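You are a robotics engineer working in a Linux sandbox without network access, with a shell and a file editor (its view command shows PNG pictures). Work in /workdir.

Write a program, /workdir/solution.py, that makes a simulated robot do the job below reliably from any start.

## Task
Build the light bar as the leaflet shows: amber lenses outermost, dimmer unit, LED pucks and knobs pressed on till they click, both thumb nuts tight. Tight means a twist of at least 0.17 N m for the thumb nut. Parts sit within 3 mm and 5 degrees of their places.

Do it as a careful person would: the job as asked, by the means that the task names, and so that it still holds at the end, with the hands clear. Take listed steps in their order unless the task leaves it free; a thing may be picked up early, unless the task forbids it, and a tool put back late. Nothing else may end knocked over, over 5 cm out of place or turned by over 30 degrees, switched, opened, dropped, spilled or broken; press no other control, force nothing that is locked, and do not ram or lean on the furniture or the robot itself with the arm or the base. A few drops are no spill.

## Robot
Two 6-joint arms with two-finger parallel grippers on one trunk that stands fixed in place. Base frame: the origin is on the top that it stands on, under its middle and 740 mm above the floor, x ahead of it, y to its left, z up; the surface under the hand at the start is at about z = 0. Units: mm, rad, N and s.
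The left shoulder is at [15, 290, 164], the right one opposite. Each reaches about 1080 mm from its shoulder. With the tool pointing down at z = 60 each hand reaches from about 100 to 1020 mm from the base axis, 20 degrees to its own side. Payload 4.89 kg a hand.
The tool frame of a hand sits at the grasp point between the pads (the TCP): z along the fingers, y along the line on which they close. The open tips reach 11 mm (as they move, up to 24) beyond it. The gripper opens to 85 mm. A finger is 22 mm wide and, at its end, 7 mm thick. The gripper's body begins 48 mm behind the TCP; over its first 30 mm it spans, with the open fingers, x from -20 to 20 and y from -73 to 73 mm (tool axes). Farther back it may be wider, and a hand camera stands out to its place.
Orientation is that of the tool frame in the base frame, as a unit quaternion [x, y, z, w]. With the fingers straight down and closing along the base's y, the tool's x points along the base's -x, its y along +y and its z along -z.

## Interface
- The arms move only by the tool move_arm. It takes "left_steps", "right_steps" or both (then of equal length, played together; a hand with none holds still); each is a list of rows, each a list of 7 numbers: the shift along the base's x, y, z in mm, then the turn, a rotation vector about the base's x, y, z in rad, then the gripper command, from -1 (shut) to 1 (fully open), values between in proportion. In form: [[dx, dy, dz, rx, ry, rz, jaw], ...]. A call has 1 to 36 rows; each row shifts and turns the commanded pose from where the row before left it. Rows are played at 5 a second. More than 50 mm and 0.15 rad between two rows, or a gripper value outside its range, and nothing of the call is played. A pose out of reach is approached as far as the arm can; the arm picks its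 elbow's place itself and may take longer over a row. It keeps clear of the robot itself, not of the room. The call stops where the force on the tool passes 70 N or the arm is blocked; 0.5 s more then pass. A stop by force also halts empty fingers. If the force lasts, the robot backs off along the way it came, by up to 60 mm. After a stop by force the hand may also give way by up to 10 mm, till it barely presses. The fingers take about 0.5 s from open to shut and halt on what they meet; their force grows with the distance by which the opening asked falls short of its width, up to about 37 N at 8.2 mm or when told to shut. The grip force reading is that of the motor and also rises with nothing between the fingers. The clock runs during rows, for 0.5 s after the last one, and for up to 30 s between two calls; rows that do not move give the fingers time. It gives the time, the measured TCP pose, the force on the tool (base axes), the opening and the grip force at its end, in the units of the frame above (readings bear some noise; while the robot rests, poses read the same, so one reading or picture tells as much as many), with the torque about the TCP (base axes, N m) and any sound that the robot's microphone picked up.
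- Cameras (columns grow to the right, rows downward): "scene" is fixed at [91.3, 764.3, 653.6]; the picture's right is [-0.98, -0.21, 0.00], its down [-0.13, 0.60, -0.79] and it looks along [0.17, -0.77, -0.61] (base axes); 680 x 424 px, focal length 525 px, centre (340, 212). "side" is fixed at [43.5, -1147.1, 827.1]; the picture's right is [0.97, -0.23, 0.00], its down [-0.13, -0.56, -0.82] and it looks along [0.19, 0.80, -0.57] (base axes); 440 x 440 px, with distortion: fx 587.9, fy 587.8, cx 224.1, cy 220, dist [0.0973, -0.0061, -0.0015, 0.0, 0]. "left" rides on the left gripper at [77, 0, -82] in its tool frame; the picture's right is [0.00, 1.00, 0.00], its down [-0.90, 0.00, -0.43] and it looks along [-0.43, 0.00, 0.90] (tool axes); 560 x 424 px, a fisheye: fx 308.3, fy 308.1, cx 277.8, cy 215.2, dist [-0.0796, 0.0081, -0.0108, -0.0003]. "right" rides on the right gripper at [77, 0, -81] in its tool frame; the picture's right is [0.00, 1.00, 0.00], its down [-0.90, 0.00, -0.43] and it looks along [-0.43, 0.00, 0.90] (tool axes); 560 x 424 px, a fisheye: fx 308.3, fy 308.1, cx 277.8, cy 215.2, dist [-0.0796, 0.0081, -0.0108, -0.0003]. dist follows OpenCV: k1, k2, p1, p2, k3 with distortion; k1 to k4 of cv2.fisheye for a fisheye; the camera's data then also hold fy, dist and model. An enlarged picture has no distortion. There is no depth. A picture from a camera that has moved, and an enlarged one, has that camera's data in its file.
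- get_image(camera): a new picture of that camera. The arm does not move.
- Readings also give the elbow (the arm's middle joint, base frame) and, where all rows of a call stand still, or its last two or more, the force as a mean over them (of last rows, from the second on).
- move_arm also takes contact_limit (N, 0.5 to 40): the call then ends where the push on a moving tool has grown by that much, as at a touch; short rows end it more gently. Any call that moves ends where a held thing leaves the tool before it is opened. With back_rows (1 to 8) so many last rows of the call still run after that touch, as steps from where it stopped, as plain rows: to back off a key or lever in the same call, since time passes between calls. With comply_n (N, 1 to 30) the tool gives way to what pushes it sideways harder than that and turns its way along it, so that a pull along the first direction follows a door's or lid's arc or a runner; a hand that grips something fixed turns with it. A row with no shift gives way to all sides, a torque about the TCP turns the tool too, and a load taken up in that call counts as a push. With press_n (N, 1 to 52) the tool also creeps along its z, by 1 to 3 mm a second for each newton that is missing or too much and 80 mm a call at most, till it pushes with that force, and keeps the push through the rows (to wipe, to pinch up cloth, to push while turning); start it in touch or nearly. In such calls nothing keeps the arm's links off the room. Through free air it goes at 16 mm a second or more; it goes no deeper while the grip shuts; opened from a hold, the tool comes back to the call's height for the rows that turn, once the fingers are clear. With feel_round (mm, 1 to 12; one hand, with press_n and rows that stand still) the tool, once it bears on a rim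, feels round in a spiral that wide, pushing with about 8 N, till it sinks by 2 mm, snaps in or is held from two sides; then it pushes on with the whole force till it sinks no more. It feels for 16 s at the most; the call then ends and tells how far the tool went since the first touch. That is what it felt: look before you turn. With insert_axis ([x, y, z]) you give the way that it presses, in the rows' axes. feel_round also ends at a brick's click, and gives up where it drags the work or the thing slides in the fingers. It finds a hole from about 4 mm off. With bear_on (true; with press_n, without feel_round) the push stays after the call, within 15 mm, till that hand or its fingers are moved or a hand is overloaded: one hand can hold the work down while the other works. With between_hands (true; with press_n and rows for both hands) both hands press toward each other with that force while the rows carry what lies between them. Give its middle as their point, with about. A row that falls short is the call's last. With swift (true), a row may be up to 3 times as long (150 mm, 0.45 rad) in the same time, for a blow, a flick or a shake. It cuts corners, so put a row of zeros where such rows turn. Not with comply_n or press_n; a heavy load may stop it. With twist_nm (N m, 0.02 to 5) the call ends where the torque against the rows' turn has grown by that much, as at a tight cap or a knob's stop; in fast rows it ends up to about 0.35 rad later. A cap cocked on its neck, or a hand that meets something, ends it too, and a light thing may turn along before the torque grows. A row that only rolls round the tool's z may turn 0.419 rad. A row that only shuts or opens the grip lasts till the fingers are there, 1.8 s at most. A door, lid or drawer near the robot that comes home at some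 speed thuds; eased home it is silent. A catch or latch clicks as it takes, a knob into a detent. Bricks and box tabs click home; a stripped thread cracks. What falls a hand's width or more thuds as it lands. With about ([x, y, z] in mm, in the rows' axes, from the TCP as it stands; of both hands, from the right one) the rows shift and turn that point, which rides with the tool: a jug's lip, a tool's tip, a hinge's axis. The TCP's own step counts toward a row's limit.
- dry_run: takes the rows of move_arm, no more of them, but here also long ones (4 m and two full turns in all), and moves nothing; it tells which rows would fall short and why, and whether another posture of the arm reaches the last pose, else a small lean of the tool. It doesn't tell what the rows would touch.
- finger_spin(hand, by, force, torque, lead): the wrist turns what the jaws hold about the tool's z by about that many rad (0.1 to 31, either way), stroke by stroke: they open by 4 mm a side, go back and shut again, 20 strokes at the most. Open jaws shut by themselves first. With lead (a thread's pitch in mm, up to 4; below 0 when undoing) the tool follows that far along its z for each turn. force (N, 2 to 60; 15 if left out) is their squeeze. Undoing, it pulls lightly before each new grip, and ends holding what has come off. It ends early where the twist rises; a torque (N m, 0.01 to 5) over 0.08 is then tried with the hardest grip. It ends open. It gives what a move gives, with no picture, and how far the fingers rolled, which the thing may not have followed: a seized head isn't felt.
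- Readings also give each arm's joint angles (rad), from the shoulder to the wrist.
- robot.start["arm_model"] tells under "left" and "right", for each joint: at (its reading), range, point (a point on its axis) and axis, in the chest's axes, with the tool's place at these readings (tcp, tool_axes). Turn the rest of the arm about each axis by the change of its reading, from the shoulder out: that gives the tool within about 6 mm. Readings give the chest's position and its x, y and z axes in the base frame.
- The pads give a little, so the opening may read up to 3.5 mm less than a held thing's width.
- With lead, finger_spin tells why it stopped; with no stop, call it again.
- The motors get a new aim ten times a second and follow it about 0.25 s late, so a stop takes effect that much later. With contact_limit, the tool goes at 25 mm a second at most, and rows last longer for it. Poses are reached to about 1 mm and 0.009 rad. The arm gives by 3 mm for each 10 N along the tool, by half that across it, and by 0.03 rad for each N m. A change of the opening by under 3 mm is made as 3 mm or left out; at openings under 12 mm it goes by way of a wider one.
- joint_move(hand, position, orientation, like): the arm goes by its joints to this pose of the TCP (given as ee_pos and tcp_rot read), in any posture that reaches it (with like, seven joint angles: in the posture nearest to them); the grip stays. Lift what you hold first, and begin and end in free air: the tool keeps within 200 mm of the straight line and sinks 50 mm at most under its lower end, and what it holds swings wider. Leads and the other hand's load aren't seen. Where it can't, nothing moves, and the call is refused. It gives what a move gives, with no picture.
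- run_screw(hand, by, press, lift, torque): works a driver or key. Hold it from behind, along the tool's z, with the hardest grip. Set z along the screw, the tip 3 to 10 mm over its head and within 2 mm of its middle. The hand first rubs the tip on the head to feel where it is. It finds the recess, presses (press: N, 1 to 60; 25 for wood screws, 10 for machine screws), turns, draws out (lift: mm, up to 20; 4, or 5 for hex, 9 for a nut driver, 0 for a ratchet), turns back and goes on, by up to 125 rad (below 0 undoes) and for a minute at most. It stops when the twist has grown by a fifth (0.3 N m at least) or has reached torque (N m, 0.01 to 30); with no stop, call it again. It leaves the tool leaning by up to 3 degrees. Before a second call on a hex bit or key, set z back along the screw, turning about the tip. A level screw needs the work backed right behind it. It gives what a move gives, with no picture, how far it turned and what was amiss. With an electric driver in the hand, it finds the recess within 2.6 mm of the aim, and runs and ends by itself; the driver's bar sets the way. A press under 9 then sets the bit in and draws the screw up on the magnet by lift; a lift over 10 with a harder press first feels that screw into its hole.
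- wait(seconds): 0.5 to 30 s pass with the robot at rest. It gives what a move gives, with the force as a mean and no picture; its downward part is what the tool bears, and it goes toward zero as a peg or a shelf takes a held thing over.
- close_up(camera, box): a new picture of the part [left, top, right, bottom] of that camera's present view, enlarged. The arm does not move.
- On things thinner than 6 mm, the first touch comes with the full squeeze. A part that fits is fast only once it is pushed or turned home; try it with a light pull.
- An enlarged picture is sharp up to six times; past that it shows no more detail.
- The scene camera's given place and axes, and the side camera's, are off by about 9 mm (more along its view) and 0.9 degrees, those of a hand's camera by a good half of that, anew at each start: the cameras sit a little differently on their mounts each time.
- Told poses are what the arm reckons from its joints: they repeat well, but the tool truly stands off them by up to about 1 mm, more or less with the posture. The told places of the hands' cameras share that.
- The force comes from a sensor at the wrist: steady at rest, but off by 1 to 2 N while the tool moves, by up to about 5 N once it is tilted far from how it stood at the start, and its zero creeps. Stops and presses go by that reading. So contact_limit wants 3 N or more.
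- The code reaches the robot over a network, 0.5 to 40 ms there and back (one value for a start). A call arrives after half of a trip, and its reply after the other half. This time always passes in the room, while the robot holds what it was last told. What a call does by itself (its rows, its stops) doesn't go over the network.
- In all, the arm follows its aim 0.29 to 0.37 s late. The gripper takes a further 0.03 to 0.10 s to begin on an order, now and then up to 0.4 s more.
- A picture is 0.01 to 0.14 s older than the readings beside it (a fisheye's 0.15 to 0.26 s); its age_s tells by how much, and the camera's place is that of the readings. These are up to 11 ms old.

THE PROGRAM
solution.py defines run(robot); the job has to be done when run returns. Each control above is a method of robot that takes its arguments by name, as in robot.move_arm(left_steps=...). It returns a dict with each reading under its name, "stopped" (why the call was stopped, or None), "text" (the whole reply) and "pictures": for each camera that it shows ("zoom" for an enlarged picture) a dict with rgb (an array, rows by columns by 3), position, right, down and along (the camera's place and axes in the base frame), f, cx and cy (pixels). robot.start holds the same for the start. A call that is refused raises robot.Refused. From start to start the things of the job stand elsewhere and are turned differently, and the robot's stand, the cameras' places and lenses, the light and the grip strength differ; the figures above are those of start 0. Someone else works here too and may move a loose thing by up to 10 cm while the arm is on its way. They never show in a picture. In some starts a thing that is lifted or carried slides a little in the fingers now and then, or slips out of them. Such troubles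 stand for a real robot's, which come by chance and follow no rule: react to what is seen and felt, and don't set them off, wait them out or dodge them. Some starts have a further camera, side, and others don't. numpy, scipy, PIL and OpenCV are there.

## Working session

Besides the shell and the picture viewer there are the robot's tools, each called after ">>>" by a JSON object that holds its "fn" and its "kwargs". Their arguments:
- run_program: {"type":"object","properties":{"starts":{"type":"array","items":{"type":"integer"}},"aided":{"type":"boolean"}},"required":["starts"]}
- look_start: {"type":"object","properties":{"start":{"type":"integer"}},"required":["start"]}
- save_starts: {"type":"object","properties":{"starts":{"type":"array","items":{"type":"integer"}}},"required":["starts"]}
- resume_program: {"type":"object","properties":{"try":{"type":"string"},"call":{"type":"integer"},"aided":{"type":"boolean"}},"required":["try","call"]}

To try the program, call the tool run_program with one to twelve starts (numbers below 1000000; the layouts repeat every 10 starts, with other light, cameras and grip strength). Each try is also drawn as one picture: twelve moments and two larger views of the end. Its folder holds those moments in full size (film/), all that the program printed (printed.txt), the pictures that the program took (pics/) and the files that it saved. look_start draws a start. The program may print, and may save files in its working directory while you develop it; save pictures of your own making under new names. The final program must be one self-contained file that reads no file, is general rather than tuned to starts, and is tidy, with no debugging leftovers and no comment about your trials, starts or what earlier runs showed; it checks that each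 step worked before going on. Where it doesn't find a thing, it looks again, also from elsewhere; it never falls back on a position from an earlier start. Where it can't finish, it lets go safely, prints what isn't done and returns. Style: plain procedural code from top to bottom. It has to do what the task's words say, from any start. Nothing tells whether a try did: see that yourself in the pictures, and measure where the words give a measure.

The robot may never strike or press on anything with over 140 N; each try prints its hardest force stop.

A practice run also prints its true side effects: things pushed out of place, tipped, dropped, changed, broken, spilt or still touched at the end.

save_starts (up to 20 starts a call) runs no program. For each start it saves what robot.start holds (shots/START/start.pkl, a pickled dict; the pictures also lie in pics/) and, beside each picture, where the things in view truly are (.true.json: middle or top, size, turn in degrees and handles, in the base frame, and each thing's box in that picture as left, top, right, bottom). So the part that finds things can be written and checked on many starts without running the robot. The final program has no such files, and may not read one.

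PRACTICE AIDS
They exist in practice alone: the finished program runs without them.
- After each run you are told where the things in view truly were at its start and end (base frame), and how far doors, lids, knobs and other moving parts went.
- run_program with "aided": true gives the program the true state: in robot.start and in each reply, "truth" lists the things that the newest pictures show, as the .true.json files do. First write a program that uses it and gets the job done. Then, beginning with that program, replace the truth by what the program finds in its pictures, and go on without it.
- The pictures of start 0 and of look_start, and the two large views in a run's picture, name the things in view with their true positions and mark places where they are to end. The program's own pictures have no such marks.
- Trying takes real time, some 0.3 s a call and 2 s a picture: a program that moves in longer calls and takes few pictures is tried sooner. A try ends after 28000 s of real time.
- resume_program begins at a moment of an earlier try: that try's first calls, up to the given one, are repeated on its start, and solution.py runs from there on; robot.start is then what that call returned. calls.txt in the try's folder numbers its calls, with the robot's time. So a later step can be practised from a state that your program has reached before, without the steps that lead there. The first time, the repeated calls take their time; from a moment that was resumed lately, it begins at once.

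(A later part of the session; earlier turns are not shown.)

```bash
cd /workdir && cat p2_vision.py
```

```text
# ---------------------------------------------------------------- measuring in a picture
# A spread tells how far a pose may be off: along, then about, three axes.

STANDING = np.array([10, 10, 0.7, 0.004, 0.004, 0.1])
UNSURE = np.array([10, 10, 10, 0.02, 0.02, 0.1])
ASKEW = np.array([3, 3, 3, 0.1, 0.1, 0.1])
ANYHOW = np.array([4, 4, 4, 0.2, 0.2, 0.2])
LOOSE_FIT = np.array([1, 1, 0.01, 0.001, 0.001, 0.001])
GRIPPED = np.array([3, 1, 3, 0.005, 0.1, 0.005])


def project(view, points):
    local = (points - view.camera[:3, 3]) @ view.camera[:3, :3]
    return local[:, :2] / np.maximum(local[:, 2:], 1) * view.f + view.centre


def in_picture(view, points):
    pixels = project(view, points)
    return ((pixels > 5) & (pixels < np.array(view.image.shape[1::-1]) - 6)).all(axis=1)


def pixels_per_mm(view, point):
    return view.f / norm(point - view.camera[:3, 3])


def sample(image, pixels):
    pixels = pixels.astype(np.float32)
    return cv2.remap(image, pixels[..., 0], pixels[..., 1], cv2.INTER_CUBIC,
                     borderMode=cv2.BORDER_REPLICATE)


def unhidden(view, points, solids, margin=0.8):
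    rays = view.camera[:3, 3] - points
    lengths = norm(rays, axis=1, keepdims=True)
    steps = np.minimum(np.arange(2.5, lengths.max(initial=5), 3)[:, None, None], lengths - 30) / lengths
    gaps = gap((points + steps * rays).reshape(-1, 3), solids)
    return gaps.reshape(len(steps), len(points)).min(axis=0) > margin


def shown_edges(view, one):
    """The edges that a thing turns toward the camera: point, outward, tangent, shade."""
    model = SHAPES[one.kind]
    edges = model.edges
    eye = apply(inv(one.pose), view.camera[:3, 3])
    if abs(eye[2] - model.face / 2) < 0.25 * norm(eye):
        edges = edges[edges[:, 9] == 0]
    rays = eye[:2] - edges[:, :2]
    facing = (rays * edges[:, 3:5]).sum(axis=1) / (norm(rays, axis=1) + 1e-6)
    edges = edges[(facing >= edges[:, 10]) & (facing <= edges[:, 11])]
    turn = one.pose[:3, :3].T
    edges = np.c_[apply(one.pose, edges[:, :3]), edges[:, 3:6] @ turn, edges[:, 6:9] @ turn, edges[:, 9]]
    return edges[unhidden(view, edges[:, :3], [(one.pose @ pose, size) for pose, size in model.body], -0.1)]


def visible_edges(view, group, others):
    """The edges of a group of things that nothing hides in the view."""
    rows = []
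    for one in group:
        edges = shown_edges(view, one)
        edges = edges[in_picture(view, edges[:, :3])]
        rows.append(edges[unhidden(view, edges[:, :3], view.gripper + solids_of(without(group + others, one)))])
    return np.vstack(rows)


def match_edges(view, edges, shift, reach):
    """Looks across each edge, by up to reach pixels, for the step in colour that makes it."""
    pixels, outer, ahead = (project(view, apply(shift, edges[:, :3] + 0.01 * offset))
                            for offset in (0, edges[:, 3:6], edges[:, 6:9]))
    along = (ahead - pixels) / norm(ahead - pixels, axis=1, keepdims=True)
    across = along[:, ::-1] * (1, -1)
    across *= np.where((across * (outer - pixels)).sum(axis=1, keepdims=True) < 0, -1, 1)
    offsets = np.arange(-reach - 1, reach + 1.01, 0.5)
    line = pixels[:, None] + across[:, None] * offsets[:, None]
    profile = np.mean([sample(view.image, line + k * along[:, None]) for k in (-2, -1, 0, 1, 2)], axis=0)
    step = profile[:, 2:] - profile[:, :-2]
    strength = np.where(edges[:, 9:] * step.sum(axis=2) >= 0, norm(step, axis=2), 0)
    before, here, after = strength[:, :-2], strength[:, 1:-1], strength[:, 2:]
    offsets = offsets[2:-2]
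    peaks = (here > before) & (here >= after) & (here > view.noise)
    score = peaks * np.sqrt(here) * np.exp(-(offsets / reach) ** 2)
    rows = np.flatnonzero(peaks.any(axis=1))
    best = score[rows].argmax(axis=1)
    a, b, c = before[rows, best], here[rows, best], after[rows, best]
    offset = offsets[best] + 0.25 * (a - c) / (a - 2 * b + c)
    return Record(points=edges[rows, :3], across=across[rows],
                  pixels=pixels[rows] + across[rows] * offset[:, None])


def misfit(view, match, shift):
    pixels = project(view, apply(shift, match.points))
    return ((pixels - match.pixels) * match.across).sum(axis=1)


def nudge(axes, amounts):
    """The shift of the whole space that moves a frame by amounts along and about its own axes."""
    return axes @ frame(amounts[:3], amounts[3:]) @ inv(axes)


def robust_step(errors, slopes, amounts):
    """The change of amounts that best cancels the errors and keeps the amounts small; stray errors count for little."""
    step = np.zeros(6)
    for _ in range(15):
        weighted = slopes / (1 + (errors + step @ slopes) ** 2)
        step = -np.linalg.solve(weighted @ slopes.T + np.eye(6), weighted @ errors + amounts)
    return step


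def fit(view, group, others, axes, spread, slack):
    """Shifts a group of things as one, from up to slack mm off, onto its edges in the view.

    The support is the share of its edges that are found there, the score their
    number less the number of those that are not.
    """
    edges = visible_edges(view, group, others)
    if len(edges) < 16:
        return Record(shift=np.eye(4), pose=group[0].pose, support=0.0, score=0)
    if SHAPES[group[0].kind].is_round:
        spread = spread * (1, 1, 1, 1, 1, 0)
    scale = pixels_per_mm(view, edges[:, :3].mean(axis=0))
    finest = max(2.0, 0.4 * scale)
    amounts = np.zeros(6)
    for reach in np.geomspace(max(slack * scale, finest), finest, 5):
        match = match_edges(view, edges, nudge(axes, amounts * spread), reach)
        errors, *varied = (misfit(view, match, nudge(axes, (amounts + step) * spread)) * 5 / reach
                           for step in np.eye(7)[:, 1:] / 1000)
        amounts += robust_step(errors, 1000 * (varied - errors), amounts)
    shift = nudge(axes, amounts * spread)
    found = (np.abs(misfit(view, match, shift)) < 0.45 * finest).sum()
    return Record(shift=shift, pose=shift @ group[0].pose, support=found / len(edges), score=2 * found - len(edges))


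def edge_field(view, plane, cell, span):
    """The view laid flat on a plane, as the doubled direction of its edges in each cell."""
    ticks = np.arange(-span, span + 1) * cell
    points = apply(plane, np.stack(np.meshgrid(ticks, ticks, [0]), -1).reshape(-1, 3))
    smooth = cv2.GaussianBlur(view.image, (0, 0), 0.3 * cell * pixels_per_mm(view, plane[:3, 3]))
    flat = sample(smooth, project(view, points).reshape(len(ticks), len(ticks), 2))
    gx, gy = (cv2.Sobel(cv2.GaussianBlur(flat, (0, 0), 0.8), -1, 1 - k, k) / 8 for k in (0, 1))
    field = np.dstack([(gx * gx - gy * gy).sum(axis=2), (2 * gx * gy).sum(axis=2)])
    field /= (gx * gx + gy * gy).sum(axis=2, keepdims=True) + view.noise ** 2
    return field * in_picture(view, points).reshape(len(ticks), len(ticks), 1)


def candidates(view, one, reach, swing, count):
    """Likely level shifts of a thing, within reach and swing, by the run of its edges; and their grain."""
    model = SHAPES[one.kind]
    plane = frame((*middle_of(one)[:2], apply(one.pose, [(0, 0, 0), model.face * UP])[:, 2].max()))
    edges = shown_edges(view, one)
    edges = edges[np.abs(edges[:, 2] - plane[2, 3]) < max(4.5, 500 / reach)]
    eye = view.camera[:3, 3] - plane[:3, 3]
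    rays = np.array([edges[:, :3], edges[:, :3] + 0.01 * edges[:, 6:9]]) - view.camera[:3, 3]
    points, ahead = eye - rays * eye[2] / rays[..., 2:]
    directions = np.arctan2((ahead - points)[:, 1], (ahead - points)[:, 0]) + np.pi / 2
    radius = norm(points, axis=1).max(initial=1)
    cell = max(np.clip(reach / 60, 0.4, 1.1), radius / 80, 0.9 / pixels_per_mm(view, plane[:3, 3]))
    span, rim = int(reach / cell), int(radius / cell) + 2
    field = edge_field(view, plane, cell, span + rim)
    turns = int(0 if model.is_round and abs(one.pose[2, 2]) > 0.99 else swing * radius / (2.5 * cell))
    best = np.zeros((2 * span + 1, 2 * span + 1), np.float32)
    best_yaw = np.zeros_like(best)
    for yaw in np.arange(-turns, turns + 1) * swing / max(turns, 1):
        template = np.zeros((2 * rim + 1, 2 * rim + 1, 2), np.float32)
        columns, rows = np.rint(apply(upright((0, 0, 0), yaw), points)[:, :2] / cell + rim).astype(int).T
        doubled = 2 * (directions + yaw)
        np.add.at(template, (rows, columns), np.c_[np.cos(doubled), np.sin(doubled)] / max(len(edges), 1))
        score = cv2.matchTemplate(field, template, cv2.TM_CCORR)
        best_yaw[score > best] = yaw
        best = np.maximum(best, score)
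    shifts = []
    while len(shifts) < count and best.max() > 0.15:
        row, column = np.unravel_index(best.argmax(), best.shape)
        place = ((column - span) * cell, (row - span) * cell, 0)
        shifts.append(plane @ upright(place, best_yaw[row, column]) @ inv(plane))
        cv2.circle(best, (int(column), int(row)), int(6 / cell), 0, -1)
    return shifts, cell


def tinted(colours, tint):
    shares = (colours[..., ::2] + 1) / (colours[..., 1:2] + 1)
    return ((shares > tint[0]) & (shares < tint[1])).all(axis=-1)


def has_tint(view, one):
    points, middle = shown_edges(view, one)[:, :3], middle_of(one)
    points = np.vstack([middle + share * (points - middle) for share in (0.6, 0.85)])
    points = points[in_picture(view, points) & unhidden(view, points, view.gripper)]
    return len(points) > 0 and tinted(sample(view.image, project(view, points)[None]), SHAPES[one.kind].tint).mean() > 0.3


def best_first(results):
    return sorted(results, key=lambda result: -result.score)


def locate(view, group, others, reach, swing, spread=STANDING, count=2, axes=None):
    """Where the view shows a group of things, sought by the first of them; the best fit first."""
    lead = group[0]
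    axes = centre_of(lead) if axes is None else axes
    twins = [middle_of(one) for one in others if one.kind == lead.kind]
    shifts, cell = candidates(view, lead, reach, swing, count + len(twins))
    shifts = [shift for shift in shifts if all(norm(apply(shift, middle_of(lead)) - twin) > 10 for twin in twins)]
    found = []
    for shift in shifts[:count]:
        moved = shifted(group, shift)
        if SHAPES[lead.kind].radius > 100 or has_tint(view, moved[0]):
            found.append(fit(view, moved, others, shift @ axes, spread, 3 * cell + 0.4 * spread[2]))
    return best_first([result for result in found if result.support > 0.6])


def attitudes(kind):
    """Ways in which a part may have come to rest."""
    tips = [(0, 0, 0), (0, 90, 0), (90, 0, 0), (0, 18, 0), (18, 0, 0)]
    if SHAPES[kind].is_round:
        tips = [(0, tilt, 0) for tilt in (0, 180, 90, 30, 150)]
    return [upright((0, 0, 0), yaw * DEGREE) @ frame(turn=np.array(tip) * DEGREE) for tip in tips
            for yaw in range(0, 1 if tip[1] in (0, 180) and SHAPES[kind].is_round else 360, 30)]


def identify(view, kind, place, others, reach):
    """Fits a part that rests in any way within reach of a place; the best fit first."""
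    found = []
    for attitude in attitudes(kind):
        guess = thing(kind, attitude)
        level = np.r_[ANYHOW[:3], 0.01 + ANYHOW[3:] * np.abs(attitude[2, :3])]
        for spread in (level, ANYHOW):
            found += locate(view, shifted([guess], frame(place - base_of(guess))), others, reach, 0.27, spread, 1 + (reach > 30))
    return best_first(found)


def patches(views, tint, known):
    """Flat solids round the areas of the table that have a tint and that no known solid explains."""
    cell = 2.0
    xs, ys = np.arange(-40, 640, cell), np.arange(-720, 720, cell)
    points = np.stack(np.meshgrid(xs, ys, [TRAY_RIM]), -1).reshape(-1, 3)
    marked = np.zeros((len(ys), len(xs)), np.uint8)
    for view in views:
        mask = tinted(view.image, tint).astype(np.uint8)
        for pose, (a, b, half_height) in known + view.gripper[-6:]:
            corners = project(view, points_on([(pose, (a + 3, (b or a) + 3, half_height + 1))]))
            cv2.fillConvexPoly(mask, cv2.convexHull(corners.astype(np.int32)), 0)
        pixels = project(view, points).astype(np.float32).reshape(*marked.shape, 2)
        marked |= cv2.remap(mask, pixels, None, cv2.INTER_NEAREST)
    marked = cv2.morphologyEx(marked, cv2.MORPH_OPEN, np.ones((3, 3), np.uint8))
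    found = []
    for outline in cv2.findContours(marked, cv2.RETR_EXTERNAL, cv2.CHAIN_APPROX_SIMPLE)[0]:
        middle, sides, angle = cv2.minAreaRect(outline)
        yaw = wrapped(angle * DEGREE, np.pi / 2)
        a, b = np.array(sides if abs(np.sin(angle * DEGREE - yaw)) < 0.5 else sides[::-1]) * cell / 2
        place = (*(np.array(middle) * cell + (xs[0], ys[0])), TRAY_RIM / 2)
        found.append((upright(place, yaw), (a, b, TRAY_RIM / 2)))
    return found


def walls_of(trays):
    walls = []
    for pose, (a, b, height) in trays:
        for sign in (1, -1):
            walls += [(pose @ frame((sign * (a - 4), 0, 0)), (4, b, height)),
                      (pose @ frame((0, sign * (b - 4), 0)), (a, 4, height))]
    return walls


def backdrop_of(grey_patches):
    """Solids for the leaflet, which leans back from the front of its patch, and for the wall behind it."""
    for pose, (a, b, height) in grey_patches:
        if pose[0, 3] > 430 and b > 100:
            foot = pose @ frame((-a, 0, -height), (0, 35 * DEGREE, 0))
            return [(foot @ frame((100, 0, 160)), (100, min(b, 225), 160)), block(100, 900, 0, 330, foot[0, 3] + 290)]
    return []
```

```bash
cd /workdir && cat p1_shapes.py; cat build.sh; cat dev.py; cat x3.py; cat trace.txt
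```

```text
"""Builds the light bar.

Things are found and measured by fitting their edges in the hand cameras'
pictures. Each step is checked by touch, sound and sight before the next one.
Lengths are in mm, angles in rad, poses are 4 x 4 matrices.
"""
from itertools import product
from types import SimpleNamespace as Record

import cv2
import numpy as np
from numpy.linalg import inv, norm
from scipy.optimize import least_squares
from scipy.spatial.transform import Rotation

HANDS = ("left", "right")
DEGREE = np.pi / 180
CARRY_HEIGHT = 95.0
OPEN = 85.0
TRAY_FLOOR = 4.4
TRAY_RIM = 13.0
NUT_TORQUE = 0.25
UP = np.array([0.0, 0.0, 1.0])
YAWS = np.arange(0, 360, 15) * DEGREE


# ---------------------------------------------------------------- frames

def frame(place=(0, 0, 0), turn=(0, 0, 0)):
    pose = np.eye(4)
    pose[:3, :3] = cv2.Rodrigues(np.array(turn, float))[0]
    pose[:3, 3] = place
    return pose


def apply(pose, points):
    return np.asarray(points) @ pose[:3, :3].T + pose[:3, 3]


def raised(pose, by):
    return frame((0, 0, by)) @ pose


def turn_of(pose):
    return Rotation.from_matrix(pose[:3, :3]).as_rotvec()


def yaw_of(pose):
    return np.arctan2(-pose[0, 1], pose[1, 1])


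def tilt_of(pose):
    return np.arccos(np.clip(pose[2, 2], -1, 1))


def wrapped(angle, period=2 * np.pi):
    return (angle + period / 2) % period - period / 2


def change_between(start, end):
    """The shift and the turn, in base axes, that lead from one pose to another."""
    return np.r_[end[:3, 3] - start[:3, 3], turn_of(end @ inv(start))]


def upright(place, yaw=0.0):
    return frame(place, (0, 0, yaw))


def heading(yaw):
    return np.array([np.cos(yaw), np.sin(yaw), 0.0])


def pointing_down(place, yaw, lean=0.0):
    """A tool pose that leans about the line on which the fingers close."""
    return upright(place, yaw) @ frame(turn=(0, np.pi + lean, 0))


# ---------------------------------------------------------------- shapes
# An edge row holds a point, the outward direction, the direction in which the edge runs,
# whether it gets lighter or darker outward (0 for either), and the side from which it
# shows: the least and the most cosine between outward and the way to the camera.

ANY, NEAR, FAR, GRAZING = (-1, 1), (0, 1), (-1, 0), (-0.065, 0.065)
LIGHTER, DARKER = 1, -1
# A tint is the least and the most red and blue, as shares of green.
RED = ((1.8, 0.0), (99.0, 2.5))
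AMBER = ((1.12, 0.0), (2.5, 0.8))
BRASS = ((0.9, 0.0), (1.7, 0.72))
GREY = ((0.72, 0.66), (1.25, 1.45))
BLUE = ((0.0, 1.4), (0.7, 99.0))


def circle(radius, z, x=0.0, side=ANY, shade=0):
    count = int(16 + 2 * radius)
    angles = (np.arange(count) + 0.5) * 2 * np.pi / count
    return [(x + radius * c, radius * s, z, c, s, 0, -s, c, 0, shade, *side)
            for c, s in zip(np.cos(angles), np.sin(angles))]


def rectangle(a, b, z, side=ANY, shade=0):
    rows = []
    for sign in (1, -1):
        rows += [(x, sign * b, z, 0, sign, 0, 1, 0, 0, shade, *side)
                 for x in np.linspace(2 - a, a - 2, int(12 + a / 3))]
        rows += [(sign * a, y, z, sign, 0, 0, 0, 1, 0, shade, *side)
                 for y in np.linspace(2 - b, b - 2, int(12 + b / 3))]
    return rows


def line(x, y, bottom, top, angle, side=ANY):
    return [(x, y, z, *heading(angle), 0, 0, 1, 0, *side) for z in np.arange(bottom + 2, top - 1, 3)]


def wall(radius, bottom, top, x=0.0):
    """Lines all round a cylinder, of which a view shows the two that form its outline."""
    return [row for angle in np.arange(0, 360, 7.5) * DEGREE
            for row in line(x + radius * np.cos(angle), radius * np.sin(angle), bottom, top, angle, GRAZING)]


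def block(a, b, bottom, top, x=0.0, y=0.0):
    """A solid box of half sizes a and b; with b <= 0, a cylinder of radius a and bore -b."""
    return frame((x, y, (bottom + top) / 2)), (a, b, (top - bottom) / 2)


def shape(edges, solids, face, tips=0.0, tint=GREY, is_round=True, hollow=None):
    """face: height of the top face; tips: how far down the fingertips go to take it."""
    edges = np.array(edges, float)
    return Record(edges=edges, solids=solids, face=face, tips=tips, tint=tint, is_round=is_round,
                  body=hollow or solids, radius=norm(edges[:, :2], axis=1).max())


PLATE = 24.0
STUD_TOP = 79.0
SHAFT_TOP = 80.0
RINGS = (104.0, 56.0, -56.0, -104.0)
STUDS = (141.0, -141.0)
SHAFTS = (15.0, -15.0)


def heat_sink():
    rows = rectangle(155.6, 29.75, PLATE, ANY, DARKER)
    rows += rectangle(28.5, 21.5, PLATE, NEAR, LIGHTER) + rectangle(28.5, 21.5, PLATE + 5, FAR, LIGHTER)
    rows += rectangle(25.5, 18.5, PLATE, FAR, DARKER) + rectangle(25.5, 18.5, PLATE + 4, NEAR, DARKER)
    for x in RINGS:
        rows += circle(15.9, PLATE, x, NEAR, LIGHTER) + circle(15.9, PLATE + 3, x, FAR, LIGHTER)
    studs = [block(3, 0, PLATE, STUD_TOP, x) for x in STUDS]
    return shape(rows, [block(156, 30, 0, PLATE)] + studs, PLATE, is_round=False)


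def dimmer_unit():
    rows = rectangle(25, 18, 38) + rectangle(25, 18, 0.4)
    for x, y in ((25, 18), (25, -18), (-25, 18), (-25, -18)):
        rows += line(x, y, 0, 38, np.arctan2(y, x))
    for x in SHAFTS:
        rows += circle(2.1, 56, x) + wall(3, 38, 55, x)
    shafts = [block(3, 0, 38, 56, x) for x in SHAFTS]
    return shape(rows, [block(25, 18, 0, 38)] + shafts, 38, 14, is_round=False)


def reflector_cup():
    rows = circle(20, 34.5) + circle(17, 33.5, side=NEAR) + circle(20, 0) + circle(17, 1, side=NEAR)
    rows += wall(20, 0, 34.5) + circle(8, 13.4) + circle(16.2, 28, side=FAR)
    return shape(rows, [block(20, 0, 0, 34.5)], 34.5, 10,
                 hollow=[block(20, -17, 0, 34.5), block(20, -8, 12, 13.4)])


def lens(tint):
    rows = circle(19, 13.4) + circle(19, 6) + wall(19, 6, 13.4) + circle(16.5, 1)
    return shape(rows, [block(19, 0, 6, 13.4), block(16.5, 0, 0, 6), block(11, 0, 13.4, 17.5)], 13.4, 7, tint)


def spacer_sleeve():
    rows = wall(7, 0, 43)
    for z in (0, 43):
        rows += circle(7, z) + circle(3.53, z, shade=LIGHTER)
    return shape(rows, [block(7, 0, 0, 43)], 43, 24)


def cover():
    rows = rectangle(154, 28, 46)
    for places, radius in ((RINGS, 15.6), (SHAFTS, 4.6), (STUDS, 3.6)):
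        for x in places:
            rows += circle(radius, 46, x)
    return shape(rows, [block(154, 28, 0, 46)], 46, 18, is_round=False)


def thumb_nut():
    rows = circle(12, 13) + circle(12.1, 4.3) + wall(12, 4.3, 13) + circle(7, 0)
    rows += circle(3.35, 13, shade=LIGHTER) + circle(4.1, 0) + circle(3.2, 0.9, shade=LIGHTER)
    return shape(rows, [block(12, 0, 4.3, 13), block(7, 0, 0, 4.3)], 13, 3, BRASS)


def knob():
    rows = circle(9, 14.1) + circle(8, 15.2) + circle(9, 0.15) + wall(9.25, 0, 14)
    rows += circle(4.2, 0) + circle(3.15, 0.8, shade=LIGHTER)
    return shape(rows, [block(9, 0, 0, 15)], 14.5, 3, RED)


SHAPES = {
    "heat sink": heat_sink(),
    "peg": shape(circle(2.1, 0) + circle(3.05, -1), [block(3, 0, -9, 0)], 0),
    "dimmer unit": dimmer_unit(),
    "LED puck": shape(circle(13, 10.5) + circle(13, 0.8) + wall(13, 0, 10.5) + circle(6, 12.6),
                      [block(13, 0, 0, 10.5), block(7, 0, 10.5, 12.6)], 10.5, 3),
    "reflector cup": reflector_cup(),
    "amber lens": lens(AMBER),
    "opal lens": lens(GREY),
    "spacer sleeve": spacer_sleeve(),
    "cover": cover(),
    "thumb nut": thumb_nut(),
    "knob": knob(),
}
POST = [block(55, 0, 0, 100), block(105, 40, 0, 135)]


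def thing(kind, pose):
    return Record(kind=kind, pose=pose)


def shifted(things, shift):
    return [thing(one.kind, shift @ one.pose) for one in things]


def without(things, one):
    return [other for other in things if other is not one]


def solids_of(things):
    return [(one.pose @ pose, size) for one in things for pose, size in SHAPES[one.kind].solids]


def centre_of(one):
    """The frame in the middle of a thing's main solid."""
    return solids_of([one])[0][0]


def middle_of(one):
    return centre_of(one)[:3, 3]


def extent(one, direction):
    """How far a thing reaches in a direction, from the origin."""
    reaches = []
    for pose, (a, b, half_height) in solids_of([one]):
        x, y, z = np.abs(direction @ pose[:3, :3])
        sideways = a * x + b * y if b else a * np.hypot(x, y)
        reaches.append(direction @ pose[:3, 3] + sideways + half_height * z)
    return max(reaches)


def width_of(one, direction):
    return extent(one, direction) + extent(one, -direction)


def base_of(one):
    """The point under a thing's middle, level with its lowest point."""
    return np.array([*middle_of(one)[:2], -extent(one, -UP)])


def stands(one):
    return tilt_of(one.pose) < 8 * DEGREE


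def tip_reach(width):
    """How far the fingertips reach beyond the TCP at an opening."""
    return 24 - 13 * ((width - 14) / 71) ** 2


def gripper_solids(tool, width):
    """The wrist, the gripper's body, the camera and, as the last six, the fingers."""
    tip = tip_reach(width)
    parts = [block(45, 45, -290, -160), block(38, 38, -160, -78), block(20, 73, -80, -48),
             block(17, 22, -120, -84, x=81), block(14, 30, -122, -82, x=-42)]
    for sign in (1, -1):
        parts += [block(11, 3.5, tip - 38, tip, y=sign * (width / 2 + 3.5)),
                  block(11, 6.5, tip - 38, tip - 7, y=sign * (width / 2 + 6.5)),
                  block(18, 15, -50, tip - 38, y=sign * (width / 2 + 15))]
    return [(tool @ pose, size) for pose, size in parts]


def fingertip_height(tool, width):
    return apply(tool, [(x, 0, tip_reach(width)) for x in (-11, 11)])[:, 2].min()


def points_on(solids):
    """Points spread through box solids, their corners among them."""
    points = []
    for pose, size in solids:
        axes = [np.linspace(-half, half, min(2 + int(half / 3.5), 10)) for half in size]
        points.append(apply(pose, np.stack(np.meshgrid(*axes), -1).reshape(-1, 3)))
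    return np.vstack(points)


def gap(points, solids):
    """The distance from each point to the nearest solid, below zero inside one."""
    nearest = np.full(len(points), 1000.0)
    for pose, (a, b, half_height) in solids:
        x, y, z = np.abs(pose[:3, :3].T @ (points - pose[:3, 3]).T)
        if b > 0:
            sideways = np.maximum(x - a, y - b)
        else:
            radius = np.sqrt(x * x + y * y)
            sideways = np.maximum(radius - a, -b - radius) if b else radius - a
        nearest = np.minimum(nearest, np.maximum(sideways, z - half_height))
    return nearest


#!/bin/bash
# usage: build.sh [final|verbose|quiet] [extra file]
cd /workdir
cat p1_shapes.py p2_vision.py p3_motion.py p4_task.py > main.py
if [ "$1" = final ]; then cp main.py solution.py; else
{ cat main.py; [ -n "$2" ] && cat $2; echo; echo "_VERBOSE = $([ "$1" = verbose ] && echo True || echo False)"; echo "_TRACE = '$(cat trace.txt | tr '\n' ' ')'"; cat dev.py; } > solution.py; fi
python3 -m py_compile solution.py && wc -l main.py


# ======== development harness ========
import pickle as _pk, time as _t, traceback as _tb, re as _re
np.set_printoptions(precision=2, suppress=True, linewidth=220)
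_D = Record(views=[], n=0, depth=0, job=None, fits=[], dry=0, quiet=False)
def _p6(T): return np.r_[T[:3, 3], yaw_of(T) / DEGREE, tilt_of(T) / DEGREE].round(2).tolist()
def _fmt(a):
    if isinstance(a, np.ndarray) and a.shape == (4, 4): return str(_p6(a))
    if isinstance(a, np.ndarray): return str(a.round(2).tolist()) if a.size < 8 else '..'
    if isinstance(a, Record):
        if hasattr(a, 'image'): return 'v%d' % a.id
        if hasattr(a, 'robot'): return ''
        if hasattr(a, 'entry'): return f'{a.kind}@{a.x}'
        if hasattr(a, 'style'): return f'({a.hand},{a.yaw:.2f},{a.style[0]:.2f},{a.style[1]},{a.style[2]},rank{a.rank:.1f})'
        if hasattr(a, 'pose') and hasattr(a, 'kind'): return f'{a.kind}{_p6(a.pose)}'
        return 'R'
    if isinstance(a, (list, tuple)): return '(' + ','.join(_fmt(x) for x in a[:4]) + ')'
    if isinstance(a, (float, np.floating)): return '%.2f' % a
    return str(a)
_LOG = open('log.txt', 'w')
def _log(*a): print('  ' * _D.depth + ' '.join(str(x) for x in a), flush=True, file=_LOG)
class _Proxy:
    def __init__(s, r): s.r = r; s.start = r.start; s.Refused = r.Refused
    def __getattr__(s, name):
        f = getattr(s.r, name)
        def g(**kw):
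            r = f(**kw); _D.n += 1
            if name == 'close_up': _D.pic = r['pictures']['zoom']; return r
            if name == 'dry_run': _D.dry += 1; _D.lastdry = r['text']; return r
            if name == 'finger_spin' and not hasattr(_D, 'keys'): _D.keys = 1; _log([k for k in r if not _re.match('left|right', k)])
            extra = [l.replace('the force on the tool changed by as much as was asked', 'contact').split('; the commanded pose now')[0] for l in r['text'].split('\n') if not _re.match(r'(time|left_|right_|chest|head pan|left joints|right joints|head)', l)]
            h = kw.get('hand') or ('left' if 'left_steps' in kw else 'right' if 'right_steps' in kw else None)
            if h and (_VERBOSE or extra or name != 'move_arm'):
                o = {k: v for k, v in kw.items() if not k.endswith('_steps') and k != 'hand'}
                _log(f'#{_D.n} t{r["time"]}', name[:4], h[0], len(kw.get(h + '_steps', [])), o or '', r[h + '_ee_pos'], 'F', r[h + '_contact_force'], 'T', r[h + '_ft_torque'], 'w', r[h + '_gripper_width'], '|'.join(extra)[:330])
            elif extra: _log(f'#{_D.n}', name, '|'.join(extra))
            return r
        return g
def _wrap(name):
    f = globals().get(name)
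    if f is None: return
    def g(*a, **k):
        _log('>', name, *[_fmt(x) for x in a], f'#{_D.n}', 'real%d' % (_t.time() - _D.t0)); _D.depth += 1
        try: r = f(*a, **k)
        finally: _D.depth -= 1
        j = _D.job
        more = ''
        if name == 'calibrate': more = (j.mount[a[1]][:3, 3], turn_of(j.mount[a[1]]) * 1000, _p6(j.bar[0].pose))
        if name == 'survey': more = [(t.kind[:5], t.pose[:3, 3].round(1).tolist()) for t in j.loose]
        if name == 'look_at_held' and j.held: more = (j.held.grip[:3, 3], np.degrees(np.arcsin(j.held.grip[:2, 2])))
        if name == 'seek' and r: more = _fmt(j.loose[0])
        if name == 'set_down' and j.loose: more = _fmt(j.loose[0])
        if name == 'sightings': r_ = r; more = ' '.join(f'[{x.score:.0f} {x.is_sure} {_p6(x.pose)}]' for x in r[:1] + [y for y in r if norm(y.pose[:3, 2:] - r[0].pose[:3, 2:]) > 4 or y.pose[:3, 2] @ r[0].pose[:3, 2] < .9][:1])
        if name == 'pick': more = 'HELD' if j.held else 'NOTHELD'
        if name == 'look_at_bar': more = _p6(j.bar[0].pose)
        if name == 'survey': more = (more, [(_p6(p), np.round(s_).tolist()) for p, s_ in j.trays + j.backdrop])
        _log('<', name, _fmt(r), more)
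        return r
    globals()[name] = g
_take_view, _fit, _new_job, _run = take_view, fit, new_job, run
def take_view(job, hand, *a):
    v = _take_view(job, hand, *a); v.id = len(_D.views)
    d = dict(vars(v)); del d['image']; d['png'] = cv2.imencode('.jpg', _D.pic['rgb'][..., ::-1], [cv2.IMWRITE_JPEG_QUALITY, 97])[1]; d['hand'] = hand; d['call'] = _D.n; d['tool'] = tool_pose(job, hand)
    d['bar'] = [(t.kind, t.pose.copy()) for t in job.bar]; d['loose'] = [(t.kind, t.pose.copy()) for t in job.loose]; d['held'] = job.held and (job.held.kind, job.held.grip.copy())
    import sys; d['by'] = sys._getframe(1).f_code.co_name
    _D.views.append(d); return v
_match_edges = match_edges
def match_edges(*a):
    _D.match = _match_edges(*a); return _D.match
def fit(view, group, others, axes, spread, slack):
    r = _fit(view, group, others, axes, spread, slack); m = getattr(_D, 'match', None)
    r.n = round(r.score / (2 * r.support - 1)) if abs(r.support - .5) > 1e-6 else 1
    if r.n and m is not None: r.marks = (view.id, [(t.kind, r.shift @ t.pose) for t in group], r.support, r.n, project(view, apply(r.shift, m.points)), m.pixels)
    if _D.quiet: return r
    if r.n:
        d = inv(axes) @ r.shift @ axes
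        _D.fits.append(r.marks)
        if _D.views[view.id]['by'] != 'overview': _log('fit v%d' % view.id, group[0].kind, len(group), 'sup %.2f/%d' % (r.support, r.n), d[:3, 3], turn_of(d) / DEGREE, 'res %.2f' % np.median(abs(misfit(view, m, r.shift))) if len(m.points) else '')
    elif _D.views[view.id]['by'] != 'overview': _log('fit v%d' % view.id, group[0].kind, 'None')
    return r
_identify = identify
def identify(view, kind, *a):
    q = _D.quiet; _D.quiet = True; r = _identify(view, kind, *a); _D.quiet = q
    top = r[:1] + [y for y in r if y.pose[:3, 2] @ r[0].pose[:3, 2] < 0.95][:1]
    _log('ident v%d' % view.id, kind, ' '.join(f'[{x.support:.2f}/{x.score} t{tilt_of(x.pose) / DEGREE:.0f} {base_of(thing(kind, x.pose)).round(1)}]' for x in top))
    if r and _D.views[view.id]['by'] != 'look_at_part' or r and tilt_of(r[0].pose) > 0.2: _D.fits.append(r[0].marks)
    return r
_sightings = sightings
def sightings(*a):
    _D.quiet = True; r = _sightings(*a); _D.quiet = False; return r
_move = move
def move(job, hand, poses, step=30.0, **o):
    r = _move(job, hand, poses, step, **o)
    if step <= 3 and o:
        c = change_between(poses[-1], tool_pose(job, hand))
        _log('err', 'done' if r else 'STOP', c[:3], c[3:] * 1000, 'F', job.reply[hand + '_contact_force'])
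    return r
def new_job(robot):
    _D.job = _new_job(robot); return _D.job
for _n in _TRACE.split(): _wrap(_n)
def run(robot):
    t = _D.t0 = _t.time()
    try: _run(_Proxy(robot))
    except Exception: _tb.print_exc(file=__import__('sys').stdout)
    _pk.dump((_D.views, _D.fits), open('views.pkl', 'wb'))
    print('END calls', _D.n, 'dry', _D.dry, 'views', len(_D.views), 'real', round(_t.time() - t), 'bar', len(_D.job.bar))

# forced slips for practice: the fingers open for a moment somewhere on a carry
import random as _random
_X = Record(rng=None, todo=None, rows=None, held=None)
_play3 = play
def play(job, hand, rows, **o):
    if _X.rng is None:
        _X.rng = _random.Random(int(abs(job.robot.start["left_ee_pos"][0] * 10)) + int(job.robot.start["pictures"]["left"]["rgb"].sum()))
        _X.todo = {"LED puck", "reflector cup", "amber lens", "opal lens", "spacer sleeve", "thumb nut", "knob"}
        _X.todo |= {k for k in ("dimmer unit", "cover") if _X.rng.random() < 0.4}
        _X.skip = {"LED puck": _X.rng.randrange(4), "reflector cup": _X.rng.randrange(4)}
    h = job.held
    if h and h is not _X.held:
        _X.held = h; _X.rows = None
        if h.kind in _X.todo:
            _X.skip[h.kind] = _X.skip.get(h.kind, _X.rng.randrange(2) if h.kind not in ("dimmer unit", "cover") else 0) - 1
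            if _X.skip[h.kind] < 0: _X.todo.discard(h.kind); _X.rows = _X.rng.randrange(4, 42)
    if h and _X.rows is not None and hand == h.hand:
        if _X.rows < len(rows):
            k = _X.rows; _X.rows = None
            wide = 2 * (h.width + 7) / OPEN - 1
            rows = rows[:k] + [r[:6] + [wide] for r in rows[k:k + 2]] + [[0.0] * 6 + [wide]] * 3 + [[0.0] * 6 + [-1.0]] * 3
            _play3(job, hand, rows, **o)
            _log("DROP" + str(tool_pose(job, hand)[:3, 3].round().astype(int).tolist()).replace(" ", ""))
            return False
        _X.rows -= len(rows)
    return _play3(job, hand, rows, **o)
install pick plan_grasp hover_by_seat lower_onto_seat look_at_held look_at_bar look_at_part press_home tighten inspect calibrate survey seek find_bar set_down
 sightings fell_into_seat
```

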